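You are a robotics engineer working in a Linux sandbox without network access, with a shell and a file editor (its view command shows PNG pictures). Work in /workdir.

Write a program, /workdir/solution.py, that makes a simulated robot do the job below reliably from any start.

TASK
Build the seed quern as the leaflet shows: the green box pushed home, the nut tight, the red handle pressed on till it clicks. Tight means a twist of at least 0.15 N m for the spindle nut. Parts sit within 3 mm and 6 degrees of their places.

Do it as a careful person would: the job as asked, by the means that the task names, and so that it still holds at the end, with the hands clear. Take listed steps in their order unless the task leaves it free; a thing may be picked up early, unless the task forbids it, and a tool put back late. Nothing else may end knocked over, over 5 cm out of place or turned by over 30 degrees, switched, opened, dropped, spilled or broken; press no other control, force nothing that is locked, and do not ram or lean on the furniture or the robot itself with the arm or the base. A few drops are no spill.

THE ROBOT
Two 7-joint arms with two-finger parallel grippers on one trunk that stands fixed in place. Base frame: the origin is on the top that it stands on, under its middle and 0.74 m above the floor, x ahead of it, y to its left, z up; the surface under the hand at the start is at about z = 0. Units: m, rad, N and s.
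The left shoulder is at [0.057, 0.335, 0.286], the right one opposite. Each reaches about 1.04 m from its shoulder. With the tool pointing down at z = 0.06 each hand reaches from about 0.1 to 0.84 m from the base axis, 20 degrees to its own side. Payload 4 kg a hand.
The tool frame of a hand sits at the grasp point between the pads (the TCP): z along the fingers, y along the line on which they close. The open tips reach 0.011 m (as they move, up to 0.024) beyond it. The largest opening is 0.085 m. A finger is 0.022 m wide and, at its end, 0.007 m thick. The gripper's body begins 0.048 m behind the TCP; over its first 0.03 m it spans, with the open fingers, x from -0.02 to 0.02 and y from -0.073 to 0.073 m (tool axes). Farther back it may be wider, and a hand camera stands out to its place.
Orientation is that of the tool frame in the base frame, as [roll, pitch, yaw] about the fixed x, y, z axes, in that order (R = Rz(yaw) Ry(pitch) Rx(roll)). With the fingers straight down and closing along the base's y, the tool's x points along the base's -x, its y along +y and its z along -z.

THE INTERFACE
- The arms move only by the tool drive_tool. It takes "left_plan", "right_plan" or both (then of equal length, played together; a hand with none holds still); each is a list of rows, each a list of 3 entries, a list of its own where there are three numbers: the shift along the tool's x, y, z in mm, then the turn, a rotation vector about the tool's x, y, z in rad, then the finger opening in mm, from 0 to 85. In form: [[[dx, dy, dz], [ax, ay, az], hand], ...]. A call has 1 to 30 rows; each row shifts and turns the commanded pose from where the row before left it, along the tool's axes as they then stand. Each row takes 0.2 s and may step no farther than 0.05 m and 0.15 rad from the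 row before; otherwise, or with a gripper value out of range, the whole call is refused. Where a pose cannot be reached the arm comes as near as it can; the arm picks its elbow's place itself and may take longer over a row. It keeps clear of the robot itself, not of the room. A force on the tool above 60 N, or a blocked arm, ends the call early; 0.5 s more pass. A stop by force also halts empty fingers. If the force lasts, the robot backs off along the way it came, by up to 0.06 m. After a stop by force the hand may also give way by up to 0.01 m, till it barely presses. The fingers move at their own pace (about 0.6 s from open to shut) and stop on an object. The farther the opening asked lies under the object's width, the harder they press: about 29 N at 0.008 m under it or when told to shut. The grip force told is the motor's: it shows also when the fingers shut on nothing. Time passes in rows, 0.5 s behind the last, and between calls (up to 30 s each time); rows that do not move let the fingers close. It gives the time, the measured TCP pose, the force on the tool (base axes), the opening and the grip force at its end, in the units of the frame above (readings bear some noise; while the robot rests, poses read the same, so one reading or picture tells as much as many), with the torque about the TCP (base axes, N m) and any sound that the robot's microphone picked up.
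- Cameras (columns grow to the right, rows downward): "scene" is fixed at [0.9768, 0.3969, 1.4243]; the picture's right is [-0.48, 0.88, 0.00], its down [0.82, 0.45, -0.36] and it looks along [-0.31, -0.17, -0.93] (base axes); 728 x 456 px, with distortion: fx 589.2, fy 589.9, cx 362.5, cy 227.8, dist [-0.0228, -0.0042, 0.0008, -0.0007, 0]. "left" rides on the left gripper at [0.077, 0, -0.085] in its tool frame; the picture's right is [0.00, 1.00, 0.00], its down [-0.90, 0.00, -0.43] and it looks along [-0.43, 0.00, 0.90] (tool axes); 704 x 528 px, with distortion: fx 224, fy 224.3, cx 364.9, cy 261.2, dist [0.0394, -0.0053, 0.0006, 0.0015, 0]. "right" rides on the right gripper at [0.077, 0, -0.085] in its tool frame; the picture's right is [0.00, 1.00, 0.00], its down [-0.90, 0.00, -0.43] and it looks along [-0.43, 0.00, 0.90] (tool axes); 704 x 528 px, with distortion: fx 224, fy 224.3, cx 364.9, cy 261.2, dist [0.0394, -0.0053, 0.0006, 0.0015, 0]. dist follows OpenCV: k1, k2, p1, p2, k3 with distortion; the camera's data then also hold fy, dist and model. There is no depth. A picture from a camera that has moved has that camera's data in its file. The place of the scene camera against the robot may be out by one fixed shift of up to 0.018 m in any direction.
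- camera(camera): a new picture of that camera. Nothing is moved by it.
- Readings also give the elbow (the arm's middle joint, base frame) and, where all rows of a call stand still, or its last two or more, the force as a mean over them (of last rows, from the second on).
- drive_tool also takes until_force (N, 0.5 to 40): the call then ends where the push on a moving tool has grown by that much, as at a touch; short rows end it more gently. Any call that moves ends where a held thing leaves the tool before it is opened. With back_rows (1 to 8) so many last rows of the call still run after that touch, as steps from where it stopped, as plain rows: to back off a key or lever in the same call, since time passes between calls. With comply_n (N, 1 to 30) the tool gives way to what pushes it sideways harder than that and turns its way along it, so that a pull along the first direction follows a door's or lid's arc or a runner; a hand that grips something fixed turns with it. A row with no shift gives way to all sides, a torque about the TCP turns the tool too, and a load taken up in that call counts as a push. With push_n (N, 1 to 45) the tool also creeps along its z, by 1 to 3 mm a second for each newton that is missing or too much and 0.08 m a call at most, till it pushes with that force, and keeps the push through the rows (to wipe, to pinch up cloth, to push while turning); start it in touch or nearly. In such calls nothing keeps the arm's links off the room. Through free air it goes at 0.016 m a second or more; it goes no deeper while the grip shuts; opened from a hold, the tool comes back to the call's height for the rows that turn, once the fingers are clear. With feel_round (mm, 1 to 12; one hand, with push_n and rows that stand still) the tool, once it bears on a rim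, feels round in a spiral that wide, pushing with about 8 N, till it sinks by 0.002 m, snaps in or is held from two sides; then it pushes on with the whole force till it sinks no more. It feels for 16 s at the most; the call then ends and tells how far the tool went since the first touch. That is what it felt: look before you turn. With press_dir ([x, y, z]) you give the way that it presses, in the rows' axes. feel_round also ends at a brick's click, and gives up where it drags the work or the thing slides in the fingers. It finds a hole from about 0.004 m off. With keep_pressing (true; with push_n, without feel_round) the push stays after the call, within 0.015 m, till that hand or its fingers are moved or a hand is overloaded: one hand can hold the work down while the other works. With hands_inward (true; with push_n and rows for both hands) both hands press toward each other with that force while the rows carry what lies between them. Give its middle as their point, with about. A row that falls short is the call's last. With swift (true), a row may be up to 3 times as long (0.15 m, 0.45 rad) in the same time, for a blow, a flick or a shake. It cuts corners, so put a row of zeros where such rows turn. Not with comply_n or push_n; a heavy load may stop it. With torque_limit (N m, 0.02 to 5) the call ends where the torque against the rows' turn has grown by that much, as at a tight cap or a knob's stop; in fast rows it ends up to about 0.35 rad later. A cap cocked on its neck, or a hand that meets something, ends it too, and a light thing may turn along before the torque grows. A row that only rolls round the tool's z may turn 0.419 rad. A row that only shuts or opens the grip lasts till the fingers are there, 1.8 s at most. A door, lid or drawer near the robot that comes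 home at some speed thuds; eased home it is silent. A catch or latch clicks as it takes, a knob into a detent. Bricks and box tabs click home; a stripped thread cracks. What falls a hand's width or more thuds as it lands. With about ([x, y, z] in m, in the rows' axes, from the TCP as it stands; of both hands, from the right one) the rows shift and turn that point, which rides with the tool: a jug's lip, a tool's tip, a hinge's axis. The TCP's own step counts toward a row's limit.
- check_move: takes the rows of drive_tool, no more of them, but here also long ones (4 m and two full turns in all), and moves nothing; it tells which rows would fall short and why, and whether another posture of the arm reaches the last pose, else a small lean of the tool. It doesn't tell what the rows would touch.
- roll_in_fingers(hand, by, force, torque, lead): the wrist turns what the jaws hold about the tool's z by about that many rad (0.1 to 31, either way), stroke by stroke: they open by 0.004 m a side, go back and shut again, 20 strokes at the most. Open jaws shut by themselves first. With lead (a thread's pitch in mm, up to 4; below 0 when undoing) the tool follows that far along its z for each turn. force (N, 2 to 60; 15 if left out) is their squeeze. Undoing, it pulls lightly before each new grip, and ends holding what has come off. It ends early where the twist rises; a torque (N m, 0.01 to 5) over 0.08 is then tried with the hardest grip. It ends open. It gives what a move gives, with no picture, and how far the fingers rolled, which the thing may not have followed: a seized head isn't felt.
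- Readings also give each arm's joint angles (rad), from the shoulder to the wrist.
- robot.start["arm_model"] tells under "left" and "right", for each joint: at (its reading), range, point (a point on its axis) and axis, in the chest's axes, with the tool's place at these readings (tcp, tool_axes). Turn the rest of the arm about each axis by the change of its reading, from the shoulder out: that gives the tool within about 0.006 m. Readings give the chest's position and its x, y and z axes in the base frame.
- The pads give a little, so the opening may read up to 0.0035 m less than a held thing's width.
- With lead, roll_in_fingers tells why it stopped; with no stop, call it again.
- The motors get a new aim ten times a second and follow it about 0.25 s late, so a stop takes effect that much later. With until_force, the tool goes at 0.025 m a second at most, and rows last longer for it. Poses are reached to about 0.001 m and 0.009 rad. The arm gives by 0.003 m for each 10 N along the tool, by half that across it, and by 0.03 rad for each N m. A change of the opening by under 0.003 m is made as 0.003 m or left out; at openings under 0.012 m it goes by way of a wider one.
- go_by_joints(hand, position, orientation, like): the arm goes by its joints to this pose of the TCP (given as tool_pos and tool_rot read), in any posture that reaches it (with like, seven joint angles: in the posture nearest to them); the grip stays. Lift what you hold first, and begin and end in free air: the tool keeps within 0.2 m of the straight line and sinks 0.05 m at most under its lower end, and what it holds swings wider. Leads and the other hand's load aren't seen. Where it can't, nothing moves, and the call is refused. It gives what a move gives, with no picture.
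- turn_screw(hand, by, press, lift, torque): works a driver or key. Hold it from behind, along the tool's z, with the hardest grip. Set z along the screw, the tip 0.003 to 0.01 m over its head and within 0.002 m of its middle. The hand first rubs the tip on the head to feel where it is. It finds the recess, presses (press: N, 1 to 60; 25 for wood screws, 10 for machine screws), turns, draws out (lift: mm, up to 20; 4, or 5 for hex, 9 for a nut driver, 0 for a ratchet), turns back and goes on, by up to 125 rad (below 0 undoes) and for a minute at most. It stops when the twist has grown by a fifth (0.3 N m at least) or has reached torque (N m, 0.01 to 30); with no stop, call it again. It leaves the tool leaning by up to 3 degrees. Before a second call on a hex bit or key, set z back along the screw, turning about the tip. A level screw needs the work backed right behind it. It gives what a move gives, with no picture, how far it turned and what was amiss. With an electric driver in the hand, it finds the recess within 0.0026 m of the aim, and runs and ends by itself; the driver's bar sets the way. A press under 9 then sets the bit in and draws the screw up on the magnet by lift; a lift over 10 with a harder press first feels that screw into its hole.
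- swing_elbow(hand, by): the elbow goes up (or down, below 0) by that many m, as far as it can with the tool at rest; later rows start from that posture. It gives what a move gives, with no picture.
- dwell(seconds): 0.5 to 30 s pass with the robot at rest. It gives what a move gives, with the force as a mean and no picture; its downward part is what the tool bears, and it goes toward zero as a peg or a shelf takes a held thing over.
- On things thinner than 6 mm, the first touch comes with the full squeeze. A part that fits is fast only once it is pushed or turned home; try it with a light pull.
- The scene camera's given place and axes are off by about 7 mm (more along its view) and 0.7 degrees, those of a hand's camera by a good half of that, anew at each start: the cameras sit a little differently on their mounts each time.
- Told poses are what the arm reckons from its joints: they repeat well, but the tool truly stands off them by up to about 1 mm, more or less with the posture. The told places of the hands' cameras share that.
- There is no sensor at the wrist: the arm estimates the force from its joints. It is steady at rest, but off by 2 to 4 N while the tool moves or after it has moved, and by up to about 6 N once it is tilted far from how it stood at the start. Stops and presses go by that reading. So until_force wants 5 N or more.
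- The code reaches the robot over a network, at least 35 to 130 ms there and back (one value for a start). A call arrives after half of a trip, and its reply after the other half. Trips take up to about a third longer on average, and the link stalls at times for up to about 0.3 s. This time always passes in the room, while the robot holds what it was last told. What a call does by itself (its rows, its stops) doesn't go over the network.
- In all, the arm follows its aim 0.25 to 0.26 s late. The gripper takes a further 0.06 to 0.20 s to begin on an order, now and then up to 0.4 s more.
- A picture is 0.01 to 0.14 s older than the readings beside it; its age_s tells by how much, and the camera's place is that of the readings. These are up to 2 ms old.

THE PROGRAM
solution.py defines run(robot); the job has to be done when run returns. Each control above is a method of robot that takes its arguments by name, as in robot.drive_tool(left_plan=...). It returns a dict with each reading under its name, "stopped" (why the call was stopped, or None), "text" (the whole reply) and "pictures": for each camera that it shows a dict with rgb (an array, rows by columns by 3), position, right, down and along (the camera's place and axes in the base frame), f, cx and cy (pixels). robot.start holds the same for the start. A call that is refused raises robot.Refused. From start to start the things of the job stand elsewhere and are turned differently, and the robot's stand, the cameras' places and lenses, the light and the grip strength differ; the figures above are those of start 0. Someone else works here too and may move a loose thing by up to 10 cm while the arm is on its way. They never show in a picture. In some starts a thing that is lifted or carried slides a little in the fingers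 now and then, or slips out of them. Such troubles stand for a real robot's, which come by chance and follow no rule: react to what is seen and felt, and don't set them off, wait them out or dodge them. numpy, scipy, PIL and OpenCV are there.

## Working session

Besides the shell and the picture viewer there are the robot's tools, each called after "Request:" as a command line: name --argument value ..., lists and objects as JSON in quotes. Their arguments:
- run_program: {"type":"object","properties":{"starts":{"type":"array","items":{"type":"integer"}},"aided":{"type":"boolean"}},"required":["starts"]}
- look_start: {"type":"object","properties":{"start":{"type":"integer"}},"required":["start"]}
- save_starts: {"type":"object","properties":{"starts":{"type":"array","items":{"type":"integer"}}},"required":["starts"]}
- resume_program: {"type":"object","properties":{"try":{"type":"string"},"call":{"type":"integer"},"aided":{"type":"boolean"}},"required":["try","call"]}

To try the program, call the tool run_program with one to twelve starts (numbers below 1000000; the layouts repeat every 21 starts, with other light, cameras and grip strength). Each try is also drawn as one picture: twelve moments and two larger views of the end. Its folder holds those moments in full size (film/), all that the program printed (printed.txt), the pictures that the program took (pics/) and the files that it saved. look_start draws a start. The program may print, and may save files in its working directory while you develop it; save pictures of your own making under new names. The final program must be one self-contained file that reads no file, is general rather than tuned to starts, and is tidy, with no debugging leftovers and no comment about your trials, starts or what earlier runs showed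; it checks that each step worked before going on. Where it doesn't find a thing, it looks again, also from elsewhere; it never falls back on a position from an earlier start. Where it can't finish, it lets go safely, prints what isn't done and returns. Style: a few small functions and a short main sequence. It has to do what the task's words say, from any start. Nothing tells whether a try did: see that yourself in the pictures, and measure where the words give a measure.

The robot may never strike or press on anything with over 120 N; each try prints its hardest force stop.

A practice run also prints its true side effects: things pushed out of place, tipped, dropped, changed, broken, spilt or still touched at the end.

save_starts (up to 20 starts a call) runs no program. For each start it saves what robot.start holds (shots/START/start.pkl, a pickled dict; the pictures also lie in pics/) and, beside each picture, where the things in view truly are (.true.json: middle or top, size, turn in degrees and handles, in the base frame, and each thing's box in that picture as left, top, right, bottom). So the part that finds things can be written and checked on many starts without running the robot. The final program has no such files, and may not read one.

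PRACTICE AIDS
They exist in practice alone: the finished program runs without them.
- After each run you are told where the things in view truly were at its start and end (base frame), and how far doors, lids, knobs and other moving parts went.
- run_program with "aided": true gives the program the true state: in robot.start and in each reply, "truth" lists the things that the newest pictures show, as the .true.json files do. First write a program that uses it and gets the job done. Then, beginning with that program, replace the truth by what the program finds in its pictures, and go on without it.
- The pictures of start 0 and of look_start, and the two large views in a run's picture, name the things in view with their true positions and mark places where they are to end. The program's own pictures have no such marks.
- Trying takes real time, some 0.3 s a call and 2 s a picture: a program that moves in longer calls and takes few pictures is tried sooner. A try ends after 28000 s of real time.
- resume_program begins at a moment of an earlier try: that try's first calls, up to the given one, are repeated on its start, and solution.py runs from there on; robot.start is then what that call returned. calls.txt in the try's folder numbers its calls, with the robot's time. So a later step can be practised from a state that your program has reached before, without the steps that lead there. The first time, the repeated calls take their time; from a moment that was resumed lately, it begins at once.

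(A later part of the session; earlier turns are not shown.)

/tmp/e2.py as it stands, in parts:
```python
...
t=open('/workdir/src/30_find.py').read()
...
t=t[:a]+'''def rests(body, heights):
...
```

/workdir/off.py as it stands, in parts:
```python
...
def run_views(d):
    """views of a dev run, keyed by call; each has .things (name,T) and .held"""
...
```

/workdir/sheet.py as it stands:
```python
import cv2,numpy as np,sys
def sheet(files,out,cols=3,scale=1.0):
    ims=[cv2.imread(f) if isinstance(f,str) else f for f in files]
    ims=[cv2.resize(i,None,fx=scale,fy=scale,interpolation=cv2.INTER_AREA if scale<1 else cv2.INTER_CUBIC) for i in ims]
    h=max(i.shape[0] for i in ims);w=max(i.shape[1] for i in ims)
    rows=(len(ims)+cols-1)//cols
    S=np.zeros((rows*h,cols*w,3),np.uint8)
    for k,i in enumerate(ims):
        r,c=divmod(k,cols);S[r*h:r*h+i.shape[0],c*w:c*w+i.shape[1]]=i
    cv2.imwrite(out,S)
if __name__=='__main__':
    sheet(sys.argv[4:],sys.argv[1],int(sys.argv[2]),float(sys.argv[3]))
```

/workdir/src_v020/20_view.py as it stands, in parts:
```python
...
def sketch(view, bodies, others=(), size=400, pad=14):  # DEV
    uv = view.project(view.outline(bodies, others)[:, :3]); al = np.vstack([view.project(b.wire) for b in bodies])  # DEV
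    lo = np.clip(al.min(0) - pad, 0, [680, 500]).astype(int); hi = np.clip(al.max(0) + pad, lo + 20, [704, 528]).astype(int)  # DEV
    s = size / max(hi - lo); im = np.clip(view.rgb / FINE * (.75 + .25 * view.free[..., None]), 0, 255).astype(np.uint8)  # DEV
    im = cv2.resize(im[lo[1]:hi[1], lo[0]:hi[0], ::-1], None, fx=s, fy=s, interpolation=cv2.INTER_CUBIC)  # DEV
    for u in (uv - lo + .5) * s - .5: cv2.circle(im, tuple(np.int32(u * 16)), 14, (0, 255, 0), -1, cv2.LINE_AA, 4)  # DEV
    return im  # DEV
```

```bash
cd /workdir && awk -F'[/ ]' '$2>=150 && $2<=260' runs/020_start96/log.txt | cut -c1-230
```

```text
319/151 found quern 0.64 [-0.8,0.9,0.0] -0.2 1
338/158 bore [0.0,-0.22]
338/158 spotted 0.49 <handle [367.2, 136.3, 16.8] yaw 6.4 tilt 89.0>
351/162 examined [0.44,0.48] <handle [367.1, 136.1, 17.1] yaw -104.4 tilt 90.5> moved [0.0,-0.5,-0.5]
361/166 bore [0.04,-0.21]
361/166 STEP deck
361/166 grasp left <tool [387.0, 150.0, 37.0] yaw -148 lean 0> width 18 opening 32 cost 2.6
368/170 examined [0.45,0.47] <handle [367.2, 136.0, 17.4] yaw -118.5 tilt 90.5> moved [1.0,-1.3,-1.7]
377/174 bore [0.01,-0.22]
377/174 grasp left <tool [388.0, 148.0, 37.0] yaw -148 lean 0> width 18 opening 32 cost 3.0
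380/176 take left 0.48 [-0.1,-0.4,0.1]
384/180 held handle 0.32 [0.33,0.33,0.33,0.21,0.3,0.35,0.33,0.21,0.33,0.32] [0.01,0.18,0.02] free [-1.11,0.16,3.24] [-0.0,-4.8,-0.2] gap 17.3
384/180 park handle <handle [653.7, 101.7, 18.0] yaw -110.3 tilt 90.0>
390/182 held handle 0.32 [0.32,0.32,0.32,0.3,0.32,0.37,0.34,0.21,0.32,0.32] [0.01,-0.05,0.03] free [-0.44,-0.11,3.36] [0.0,-6.1,0.0] gap 17.3
392/183 above [-0.2,0.1,9.1] tilt 0.17
393/184 lowered [0.1,0.0,1.4] [-1.3, 1.3, 4.3]
396/186 grasp right <tool [237.0, -82.0, 64.0] yaw -133 lean 0> width 14 opening 38 cost 3.5
406/191 examined [0.78,0.78] <deck [238.1, -82.9, 8.7] yaw 41.0 tilt 0.0> moved [1.0,-0.7,-0.9]
406/191 grasp right <tool [238.0, -83.0, 63.0] yaw -121 lean 0> width 14 opening 38 cost 3.5
410/193 take right 0.79 [-0.2,-0.1,0.0]
416/197 held deck 0.79 [0.79,0.79,0.49,0.46,0.29,0.35,0.79,0.26,0.79,0.79] [-0.1,-0.23,-0.22] free [-0.19,0.05,-0.35] [0.1,0.2,-0.1] gap 14.1
420/199 held deck 0.75 [0.75,0.75,0.48,0.44,0.29,0.35,0.66,0.23,0.75,0.76] [-0.02,-0.07,-0.09] free [-0.08,0.19,-0.16] [0.2,0.1,-0.0] gap 14.1
420/199 quern 0.68 [1.1,-1.2,0.6] 0.29
424/202 held deck 0.77 [0.77,0.77,0.49,0.46,0.27,0.38,0.77,0.29,0.77,0.77] [-0.01,-0.02,-0.01] free [0.03,-0.2,-0.01] [-0.2,-0.0,-0.0] gap 14.1
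424/202 quern 0.68 [0.0,-0.0,0.0] 0.0
425/203 above [-0.0,-0.5,14.0] tilt 0.06
427/204 lowered [0.3,0.3,-0.7] [-0.2, 0.2, -1.6]
429/207 quern 0.53 [0.0,0.0,-0.0] 0.0
429/207 confirm deck 0.77 [0.3,0.5,-0.9] [0.0,-0.0,0.0]
429/207 STEP box
429/207 grasp left <tool [607.0, 176.0, 48.0] yaw 135 lean 0> width 4 opening 28 cost 8.5
440/212 quern 0.67 [0.8,-1.0,-0.1] -0.56
440/212 grasp left <tool [607.0, 176.0, 48.0] yaw 135 lean 0> width 4 opening 28 cost 8.5
446/216 examined [0.67,0.69] <box [546.7, 199.5, 8.8] yaw 45.3 tilt 0.0> moved [-0.1,1.4,-0.6]
446/216 way round box [45.0,-2.0]
446/216 grasp left <tool [607.0, 178.0, 47.0] yaw 135 lean 0> width 4 opening 28 cost 8.5
451/218 take left 0.6 [0.1,0.3,-0.2]
455/222 held box 0.49 [0.5,0.5,0.15,0.14,0.39,0.49,0.4,0.27,0.5,0.49] [-0.07,0.1,-0.05] free [-0.46,0.28,-0.74] [-0.8,-1.4,0.3] gap 4.0
461/224 held box 0.52 [0.53,0.54,0.17,0.12,0.37,0.52,0.47,0.34,0.54,0.53] [-0.08,0.01,-0.04] free [-0.55,0.08,-0.45] [0.0,-1.2,0.4] gap 4.0
462/225 slid True [0.2,0.1,-0.1] [-1.0, -0.5, -0.1]
464/226 slid True [1.3,-0.4,-0.3] [-1.2, -0.2, -0.6]
465/227 slid True [0.4,0.1,-0.5] [-0.5, 0.4, -0.3]
466/228 slid True [0.3,0.3,-0.1] [-0.3, -0.5, -0.5]
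468/229 slid True [-1.0,-5.1,0.1] [4.2, -2.8, 1.4]
471/230 slid True [-0.2,1.8,-0.6] [-1.2, -0.2, 0.1]
474/231 slid True [0.4,1.1,-0.1] [0.4, -0.2, -0.4]
484/237 quern 0.63 [-3.7,3.4,-0.5] -0.49
484/237 box 0.55 [0.2,15.6,-1.2] [0.0,-0.1,0.6]
498/241 pushed True [-0.21,0.05,0.15] [1.2, -3.2, 0.3]
503/244 quern 0.65 [0.0,-0.1,-0.4] -0.11
503/244 box 0.53 [0.3,76.1,0.2] [-0.0,0.0,-0.0]
503/244 STEP bed stone
503/244 grasp left <tool [608.0, 339.0, 61.0] yaw -174 lean 0> width 26 opening 50 cost 3.8
513/249 examined [0.59,0.62] <bed stone [606.9, 338.9, 9.4] yaw -5.4 tilt 0.0> moved [-0.7,0.1,0.8]
513/249 grasp left <tool [607.0, 339.0, 61.0] yaw -179 lean 0> width 26 opening 50 cost 3.7
516/251 take left 0.63 [0.4,-0.1,-0.0]
521/255 held bed stone 0.66 [0.66,0.66,0.6,0.18,0.18,0.66,0.66,0.66,0.66,0.66] [0.1,0.02,-0.01] free [0.21,-0.0,-0.14] [-0.1,-0.1,0.0] gap 25.9
527/257 held bed stone 0.67 [0.67,0.67,0.57,0.13,0.24,0.5,0.67,0.24,0.66,0.67] [0.06,-0.06,-0.0] free [0.1,-0.05,-0.02] [0.0,0.1,-0.0] gap 25.9
527/257 quern 0.71 [0.2,0.1,0.8] -0.32
530/260 held bed stone 0.67 [0.67,0.67,0.57,0.16,0.17,0.67,0.67,0.36,0.66,0.67] [0.04,0.01,-0.03] free [0.13,0.15,-0.15] [0.6,0.0,-0.0] gap 25.9
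530/260 quern 0.72 [0.2,0.0,-0.0] 0.05
```

```bash
cd /workdir && awk '$1>=199 && $1<=237' runs/020_start96/replies.txt | cut -c1-330 | sed 's/joint angles[^|]*|//; s/elbow[^|]*|//'
```

```text
199 camera {'camera': 'right'} 
200 drive_tool {'right_plan': 3} t: 422.3 | tool_pos: [0.4676,0.0524,0.1765] | tool_rot: [-3.138,-0.003,1.119] | ft_force: [-1.4,0.0,-2.4] | moment: [-0.13,-0.07,-0.04] | finger_gap: 0.0141 | grasp_force: 38.4 |  elbow: [0.327,-0.2109,0.5878]
201 drive_tool {'right_plan': 3} t: 423.6 | tool_pos: [0.4674,0.052,0.1549] | tool_rot: [-3.138,-0.002,1.119] | ft_force: [-1.9,-1.2,-2.3] | moment: [0.15,-0.22,-0.05] | finger_gap: 0.0141 | grasp_force: 37.6 |  elbow: [0.336,-0.2103,0.5801]
202 camera {'camera': 'right'} 
203 drive_tool {'right_plan': 2} t: 425.2 | tool_pos: [0.468,0.0512,0.1502] | tool_rot: [-3.138,-0.002,1.119] | ft_force: [-1.2,-0.7,-1.9] | moment: [-0.02,-0.08,-0.13] | finger_gap: 0.0141 | grasp_force: 37.5 |  elbow: [0.337,-0.2099,0.5788]
204 drive_tool {'right_plan': 6, 'until_force': 8} t: 427.0 | tool_pos: [0.4682,0.052,0.1355] | tool_rot: [-3.14,-0.002,1.117] | ft_force: [-0.2,0.2,-1.6] | moment: [-0.16,0.01,0.03] | finger_gap: 0.0141 | grasp_force: 38.2 |  elbow: [0.3411,-0.2058,0.573]
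205 drive_tool {'right_plan': 1} t: 428.0 | tool_pos: [0.4683,0.052,0.1358] | tool_rot: [-3.14,-0.003,1.117] | ft_force: [-0.1,-0.3,1.5] | mean force: [-0.12,-0.17,0.46] | moment: [-0.01,0.09,-0.03] | finger_gap: 0.0259 | grasp_force: 0.2 |  elbow: [0.341,-0.2071,0.573]
206 drive_tool {'right_plan': 4} t: 429.4 | tool_pos: [0.4682,0.0516,0.1807] | tool_rot: [-3.138,-0.003,1.119] | ft_force: [0.3,-0.5,1.3] | moment: [-0.15,0.04,-0.17] | finger_gap: 0.0259 | grasp_force: 0.1 |  elbow: [0.328,-0.2128,0.5881]
207 camera {'camera': 'right'} 
208 drive_tool {'right_plan': 15} t: 433.8 | tool_pos: [0.4482,-0.3801,0.2913] | tool_rot: [3.136,0.0,-0.005] | ft_force: [0.1,-0.1,0.3] | mean force: [-0.11,-0.5,0.65] | moment: [-0.05,0.08,-0.09] | finger_gap: 0.0259 | grasp_force: 0.1 |  elbow: [0.1479,-0.3739,0.6948
209 drive_tool {'left_plan': 13} t: 437.0 | tool_pos: [0.3378,0.0072,0.1301] | tool_rot: [3.142,0.003,-0.773] | ft_force: [-0.8,-0.1,1.1] | mean force: [-0.45,-0.56,0.72] | moment: [0.15,-0.18,-0.05] | finger_gap: 0.0848 | grasp_force: 0.2 |  elbow: [0.242,0.2209,0.649]
210 camera {'camera': 'left'} 
211 drive_tool {'left_plan': 12} t: 440.2 | tool_pos: [0.5462,0.223,0.1302] | tool_rot: [-3.142,0.003,-0.771] | ft_force: [-0.5,-0.1,-0.3] | mean force: [-0.44,-0.16,-0.26] | moment: [0.28,0.1,-0.02] | finger_gap: 0.0848 | grasp_force: 0.1 |  elbow: [0.3169,0.3401,0.61
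212 camera {'camera': 'left'} 
213 drive_tool {'left_plan': 5} t: 442.6 | tool_pos: [0.5527,0.1928,0.1494] | tool_rot: [-3.14,0.0,-1.185] | ft_force: [0.2,0.0,0.5] | mean force: [0.24,-0.08,0.59] | moment: [0.31,0.04,0.03] | finger_gap: 0.0848 | grasp_force: 0.1 |  elbow: [0.323,0.341,0.615]
214 camera {'camera': 'left'} 
215 drive_tool {'left_plan': 15} t: 446.4 | tool_pos: [0.5527,0.1929,0.1496] | tool_rot: [3.135,0.002,0.564] | ft_force: [0.0,-0.4,0.4] | mean force: [0.02,-0.44,0.44] | moment: [0.19,0.09,-0.1] | finger_gap: 0.0848 | grasp_force: 0.0 |  elbow: [0.3002,0.277,0.628]
216 camera {'camera': 'left'} 
217 drive_tool {'left_plan': 14} t: 450.6 | tool_pos: [0.6069,0.1782,0.077] | tool_rot: [-3.14,0.005,-0.773] | ft_force: [-0.9,-0.2,0.4] | mean force: [-0.68,-0.29,0.23] | moment: [0.22,-0.17,-0.11] | finger_gap: 0.028 | grasp_force: 0.0 |  elbow: [0.379,0.3059,0.5589]
218 camera {'camera': 'left'} 
219 drive_tool {'left_plan': 7, 'until_force': 8} t: 452.9 | tool_pos: [0.6067,0.1777,0.047] | tool_rot: [-3.14,0.004,-0.782] | ft_force: [-0.4,-1.2,0.2] | moment: [0.48,-0.1,-0.05] | finger_gap: 0.028 | grasp_force: 0.1 |  elbow: [0.3901,0.3033,0.5451]
220 drive_tool {'left_plan': 1} t: 454.1 | tool_pos: [0.6068,0.1778,0.047] | tool_rot: [3.138,-0.003,-0.782] | ft_force: [-0.5,-1.3,0.6] | mean force: [-0.52,-1.26,0.56] | moment: [0.34,-0.08,-0.08] | finger_gap: 0.004 | grasp_force: 41.0 |  elbow: [0.39,0.306,0.546]
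221 drive_tool {'left_plan': 3} t: 455.3 | tool_pos: [0.6061,0.1779,0.0675] | tool_rot: [3.138,-0.005,-0.782] | ft_force: [0.2,-0.4,-1.0] | moment: [0.21,-0.03,-0.09] | finger_gap: 0.004 | grasp_force: 40.8 |  elbow: [0.3819,0.3079,0.5561]
222 camera {'camera': 'left'} 
223 drive_tool {'left_plan': 20} t: 460.7 | tool_pos: [0.648,-0.0732,0.1003] | tool_rot: [3.138,-0.176,-0.669] | ft_force: [-1.0,-0.6,-0.2] | mean force: [-0.9,-0.68,-0.42] | moment: [0.21,-0.11,0.03] | finger_gap: 0.004 | grasp_force: 41.1 |  elbow: [0.3849,0.166,0.496
224 camera {'camera': 'left'} 
225 drive_tool {'left_plan': 2, 'until_force': 12} t: 462.0 | tool_pos: [0.648,-0.0732,0.1003] | tool_rot: [3.138,-0.176,-0.669] | ft_force: [-1.0,-0.5,-0.1] | moment: [0.21,-0.12,0.03] | finger_gap: 0.004 | grasp_force: 41.1 |  elbow: [0.3849,0.166,0.496]
226 drive_tool {'left_plan': 6, 'until_force': 12} t: 463.8 | tool_pos: [0.6363,-0.06,0.1002] | tool_rot: [3.138,-0.176,-0.669] | ft_force: [-1.2,-0.2,-0.6] | moment: [0.14,-0.21,0.1] | finger_gap: 0.004 | grasp_force: 41.0 |  elbow: [0.379,0.1772,0.5131]
227 drive_tool {'left_plan': 3, 'until_force': 12} t: 465.0 | tool_pos: [0.635,-0.0601,0.0934] | tool_rot: [3.138,-0.176,-0.669] | ft_force: [-0.5,0.4,-0.3] | moment: [0.06,-0.05,-0.03] | finger_gap: 0.004 | grasp_force: 41.0 |  elbow: [0.3799,0.1759,0.5111]
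228 drive_tool {'left_plan': 3, 'until_force': 12} t: 466.2 | tool_pos: [0.6374,-0.0566,0.0938] | tool_rot: [3.138,-0.176,-0.669] | ft_force: [-0.3,-0.5,-0.5] | moment: [0.2,-0.08,0.14] | finger_gap: 0.004 | grasp_force: 40.6 |  elbow: [0.3811,0.1779,0.511]
229 drive_tool {'left_plan': 5, 'until_force': 12} t: 467.8 | tool_pos: [0.6287,-0.0647,0.0945] | tool_rot: [3.134,-0.174,-0.757] | ft_force: [4.2,-2.8,1.4] | moment: [-0.15,-0.22,0.27] | finger_gap: 0.004 | grasp_force: 41.1 |  elbow: [0.381,0.18,0.5117]
230 drive_tool {'left_plan': 13, 'until_force': 12} t: 471.0 | tool_pos: [0.5934,-0.034,0.0795] | tool_rot: [3.133,-0.07,-0.773] | ft_force: [-1.2,-0.2,0.1] | moment: [0.13,-0.33,-0.23] | finger_gap: 0.004 | grasp_force: 40.9 |  elbow: [0.378,0.1852,0.5201]
231 drive_tool {'left_plan': 11, 'until_force': 12} t: 473.8 | tool_pos: [0.5677,-0.0081,0.0708] | tool_rot: [3.138,-0.002,-0.773] | ft_force: [0.4,-0.2,-0.4] | moment: [0.02,0.03,-0.05] | finger_gap: 0.004 | grasp_force: 40.9 |  elbow: [0.374,0.1909,0.5289]
232 drive_tool {'left_plan': 2, 'until_force': 8} t: 474.8 | tool_pos: [0.5678,-0.0082,0.069] | tool_rot: [3.14,-0.002,-0.773] | ft_force: [0.5,-0.2,-0.4] | moment: [0.09,0.05,-0.04] | finger_gap: 0.004 | grasp_force: 40.6 |  elbow: [0.3741,0.19,0.5279]
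233 drive_tool {'left_plan': 1} t: 475.9 | tool_pos: [0.5678,-0.0083,0.0691] | tool_rot: [3.14,-0.003,-0.773] | ft_force: [0.6,-0.2,0.2] | mean force: [0.57,-0.2,0.01] | moment: [0.14,0.06,-0.05] | finger_gap: 0.0179 | grasp_force: 0.0 |  elbow: [0.3741,0.19,0.5279]
234 drive_tool {'left_plan': 5} t: 477.4 | tool_pos: [0.5681,-0.0086,0.1289] | tool_rot: [3.14,-0.003,-0.773] | ft_force: [-1.0,0.2,-0.2] | moment: [0.14,-0.06,0.03] | finger_gap: 0.0179 | grasp_force: 0.0 |  elbow: [0.3579,0.198,0.552]
235 drive_tool {'left_plan': 14} t: 481.0 | tool_pos: [0.4514,0.3811,0.2894] | tool_rot: [3.14,0.003,-0.003] | ft_force: [-1.7,-1.0,0.2] | mean force: [-1.56,-0.21,0.32] | moment: [0.31,-0.22,-0.08] | finger_gap: 0.0179 | grasp_force: 0.0 |  elbow: [0.1531,0.361,0.695]
236 drive_tool {'right_plan': 13} t: 484.3 | tool_pos: [0.5748,-0.0542,0.0999] | tool_rot: [-3.14,0.005,0.787] | ft_force: [-0.8,0.2,0.7] | mean force: [-0.63,-0.14,0.58] | moment: [-0.25,-0.17,-0.06] | finger_gap: 0.0851 | grasp_force: 0.0 |  elbow: [0.3801,-0.255,0.549
237 camera {'camera': 'right'} 
```

```bash
cd /workdir && for d in runs/019_* runs/020_*; do echo "$d: $(grep ' slid ' $d/log.txt | sed -n '4,7p' | sed 's/^[0-9/]* slid //' | tr '\n' ' ' | sed 's/True //g; s/, /,/g') || $(grep -A8 ' slid ' $d/log.txt | grep quern | head -1)"; done
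```

```text
runs/019_start44: [-1.3,-0.4,-0.2] [-1.8,-1.2,0.2] [-0.5,0.1,-0.3] [-1.0,0.3,0.6] [1.5,0.3,-0.6] [-0.8,1.8,-0.2] [0.6,-0.3,-0.0] [-1.6,2.9,1.0]  || 385/203 quern 0.61 [-0.7,0.1,0.2] 0.46
runs/019_start51: [-1.2,-0.6,0.2] [-3.3,-0.8,-0.5] [-0.6,0.2,-0.3] [-3.5,3.0,-0.7] [0.3,-0.6,0.1] [0.8,0.9,-1.0] [0.6,0.3,-0.4] [-2.0,1.3,-0.1]  || 387/194 quern 0.58 [-0.9,-0.1,-0.0] 0.78
runs/019_start56: [-1.5,-0.2,0.5] [1.6,-0.4,1.8] [0.4,0.8,-1.2] [1.0,0.7,-0.3] [0.2,-0.6,-2.5] [1.8,2.2,-1.3] [0.1,-2.5,1.9] [4.9,1.8,1.9]  || 343/179 quern 0.58 [-0.7,0.5,0.1] 0.02
runs/019_start58: [-1.1,0.0,0.2] [-0.1,-1.7,-0.8] [-0.3,-0.2,0.3] [0.1,-2.2,0.6] [1.5,0.6,-1.0] [1.3,-0.5,-2.0] [0.6,-0.8,-0.3] [0.7,-0.7,-2.6]  || 324/164 quern 0.6 [-0.1,-0.6,0.6] 0.27
runs/019_start63: [-0.3,0.3,0.1] [-1.7,-0.9,-1.2] [0.1,-0.2,-0.6] [-2.4,-1.9,-1.8] [1.1,-0.5,-0.5] [-2.5,0.9,-1.1] [1.2,0.2,0.8] [-1.7,-0.9,-2.0]  || 360/182 quern 0.59 [-1.4,1.1,-0.3] -0.01
runs/019_start64: [-0.9,-0.7,0.0] [0.0,-2.0,0.7] [-0.2,0.5,-0.5] [-1.0,-1.3,-1.6] [0.6,-0.9,0.3] [0.0,0.3,-1.8] [0.4,-0.4,-0.1] [-0.3,-0.8,-1.1]  || 333/164 quern 0.59 [-0.6,-0.1,-0.3] 0.18
runs/019_start69: [-1.1,-0.1,0.3] [-0.1,-0.2,-0.9] [-0.3,-0.5,-1.0] [2.9,0.2,-0.4] [-0.4,-0.0,-0.1] [2.2,-1.3,-1.5] [-0.5,-0.7,1.2] [2.6,-1.7,-0.8]  || 318/162 quern 0.63 [0.3,-0.1,-0.3] 0.2
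runs/019_start71: [-0.5,-0.1,0.3] [0.2,-1.5,-0.9] [0.2,0.2,0.1] [0.8,-0.7,-0.2] [0.4,-0.1,0.3] [2.2,-0.1,-0.7] [0.5,-0.2,-0.6] [0.7,-0.1,-1.1]  || 326/164 quern 0.62 [-0.5,-1.0,-0.1] 0.48
runs/019_start73: [-1.0,-0.1,0.8] [-1.1,-0.6,-0.6] [-0.2,0.1,-0.1] [1.0,-0.6,-0.1] [-0.6,-0.0,-0.7] [1.0,-1.5,0.0] [-0.5,-0.3,-0.9] [1.7,-0.5,-2.4]  || 329/164 quern 0.6 [-0.2,0.2,-0.1] 0.06
runs/019_start74: [-2.4,0.1,-0.5] [0.6,-3.1,-1.0] [-0.7,-0.3,0.0] [0.6,-1.5,0.5] [1.1,0.8,-0.8] [-0.8,0.0,-1.4] [0.2,-0.8,0.4] [1.4,-1.8,-0.5]  || 355/183 quern 0.58 [0.5,-0.3,0.5] 0.83
runs/019_start75: [-1.0,0.1,-0.8] [-1.1,1.0,-0.3] [-0.8,0.4,0.7] [-1.2,-1.4,-0.1] [0.2,-1.0,-1.0] [-0.5,0.1,0.8] [-0.1,0.0,-0.2] [-0.9,0.1,-0.1]  || 492/231 quern 0.57 [-0.4,-0.7,0.6] 0.13
runs/019_start78: [-0.9,-0.3,0.1] [-0.7,-2.4,-1.7] [-0.6,0.7,0.6] [0.3,-0.3,-1.2] [-0.1,-0.3,-0.1] [-0.5,-0.5,-1.7] [0.5,-0.2,0.0] [1.6,-1.2,-0.9]  || 330/165 quern 0.65 [-0.9,-0.4,0.3] 0.25
runs/020_start65: [-0.8,0.2,1.1] [1.2,-4.3,-0.5] [-0.3,0.4,0.1] [-0.8,-4.0,-0.7] [0.3,-0.2,0.7] [1.4,-1.7,-0.7] [0.7,-0.6,-0.3] [2.0,-3.3,-1.1]  || 361/183 quern 0.6 [-0.5,-1.0,0.2] 0.72
runs/020_start66: [-1.1,-0.1,0.4] [1.7,-1.9,-1.2] [-0.6,-0.7,-0.2] [0.1,-1.2,2.4] [0.4,0.2,0.3] [-0.2,-0.7,0.2] [0.9,0.8,-0.1] [2.4,-1.0,-1.5]  || 393/195 quern 0.6 [0.1,-1.4,-0.1] 0.05
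runs/020_start68: [-0.7,1.2,1.2] [1.0,-1.3,0.9] [-0.3,-0.2,-0.4] [1.8,-0.5,-1.6] [1.2,-0.5,-1.8] [1.3,-0.2,-3.1] [1.1,-0.2,-0.8] [3.5,0.6,-5.2]  || 357/175 quern 0.66 [-1.7,1.3,-0.4] 0.46
runs/020_start70: [-1.4,-0.0,0.4] [1.8,-4.0,0.9] [-0.9,0.3,-0.6] [-0.4,-2.7,0.9] [0.9,-0.3,0.5] [2.2,-1.9,0.0] [0.9,0.4,-0.6] [1.7,-2.5,0.8]  || 389/203 quern 0.6 [0.5,-0.7,-0.2] 0.38
runs/020_start72: [-0.5,0.1,-0.6] [-1.0,-1.1,-1.1] [-0.3,-0.3,0.1] [-0.3,-0.3,-1.6] [0.3,-0.2,0.3] [1.1,-1.0,-0.5] [0.8,0.7,-0.6] [0.6,0.1,-0.6]  || 368/186 quern 0.63 [-0.9,0.0,0.5] 0.36
runs/020_start77: [-1.1,-0.7,1.0] [0.9,-2.6,-0.2] [-0.5,0.6,-0.3] [1.8,-0.3,0.1] [-0.7,-0.1,-0.4] [1.9,-0.5,0.4] [-0.7,-0.2,-0.2] [2.6,-1.4,-0.3]  || 436/221 quern 0.62 [-0.2,-0.0,0.3] 0.08
runs/020_start80: [-1.7,-0.2,-0.8] [0.5,2.0,-1.4] [-1.0,0.7,0.4] [0.5,2.4,-1.6] [1.3,-0.2,-0.4] [1.3,0.1,-0.7] [0.8,0.0,-0.0] [-0.3,-0.5,-0.7]  || 374/188 quern 0.61 [-0.2,-0.3,1.0] 0.36
runs/020_start81: [-1.0,0.1,0.2] [1.4,1.0,-1.6] [-0.1,0.1,-0.5] [0.8,1.1,-0.6] [0.7,-0.3,-0.0] [1.4,1.4,-0.6] [0.1,0.2,-0.2] [0.7,0.9,-0.6]  || 353/180 quern 0.6 [-0.4,-0.4,-0.2] 0.45
runs/020_start83: [-2.1,-0.5,0.2] [1.7,-4.2,-0.9] [-0.1,0.5,0.6] [1.9,-2.2,-0.5] [1.3,-0.1,-0.1] [1.7,-0.9,-0.3] [1.7,-0.0,-0.9] [1.4,-1.6,0.4]  || 364/187 quern 0.57 [-0.9,0.1,-0.5] 0.47
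runs/020_start84: [-1.6,0.0,-0.0] [-1.5,-0.6,1.2] [-0.4,0.7,-0.2] [-1.1,-2.3,0.6] [0.3,-0.6,-0.0] [-1.8,-0.8,1.7] [0.5,-0.0,-0.8] [-1.5,-1.5,-0.1]  || 356/182 quern 0.63 [-0.3,-0.6,0.6] 0.31
runs/020_start92: [-0.3,-0.2,-0.0] [0.0,-4.7,-2.9] [-0.4,0.6,-0.3] [-0.7,-2.6,-1.1] [0.7,-0.9,-0.9] [-0.8,-2.7,-3.4] [0.7,-0.0,-0.2] [1.6,-3.3,-1.3]  || 322/162 quern 0.62 [-0.9,0.3,-0.1] 0.12
runs/020_start96: [0.3,0.3,-0.1] [-0.3,-0.5,-0.5] [-1.0,-5.1,0.1] [4.2,-2.8,1.4] [-0.2,1.8,-0.6] [-1.2,-0.2,0.1] [0.4,1.1,-0.1] [0.4,-0.2,-0.4]  || 484/237 quern 0.63 [-3.7,3.4,-0.5] -0.49
```

```bash
cd /workdir && ls runs/020_start96/show | awk -F'[_.]' '$2>=205 && $2<=245' | tr '\n' ' '; python3 - <<'E'
from off import *
V=run_views('020_start96')
ims=[]
for c in (210,212,224,237):
    v=V[c]; b=[t for t in v.things if t.name in('base','deck','pillar')]
    ims.append(sketch(v,b+([v.held] if v.held else []),[],600))
    cv2.imwrite(f'v/a{c}.png',ims[-1])
E
python3 sheet.py v/s.png 2 1 v/a210.png v/a212.png v/a224.png v/a237.png
```

```text
065_207.jpg 066_207.jpg 067_212.jpg 068_214.jpg 069_216.jpg 070_218.jpg 071_222.jpg 072_224.jpg 073_237.jpg 074_237.jpg 075_244.jpg 076_244.jpg 
```

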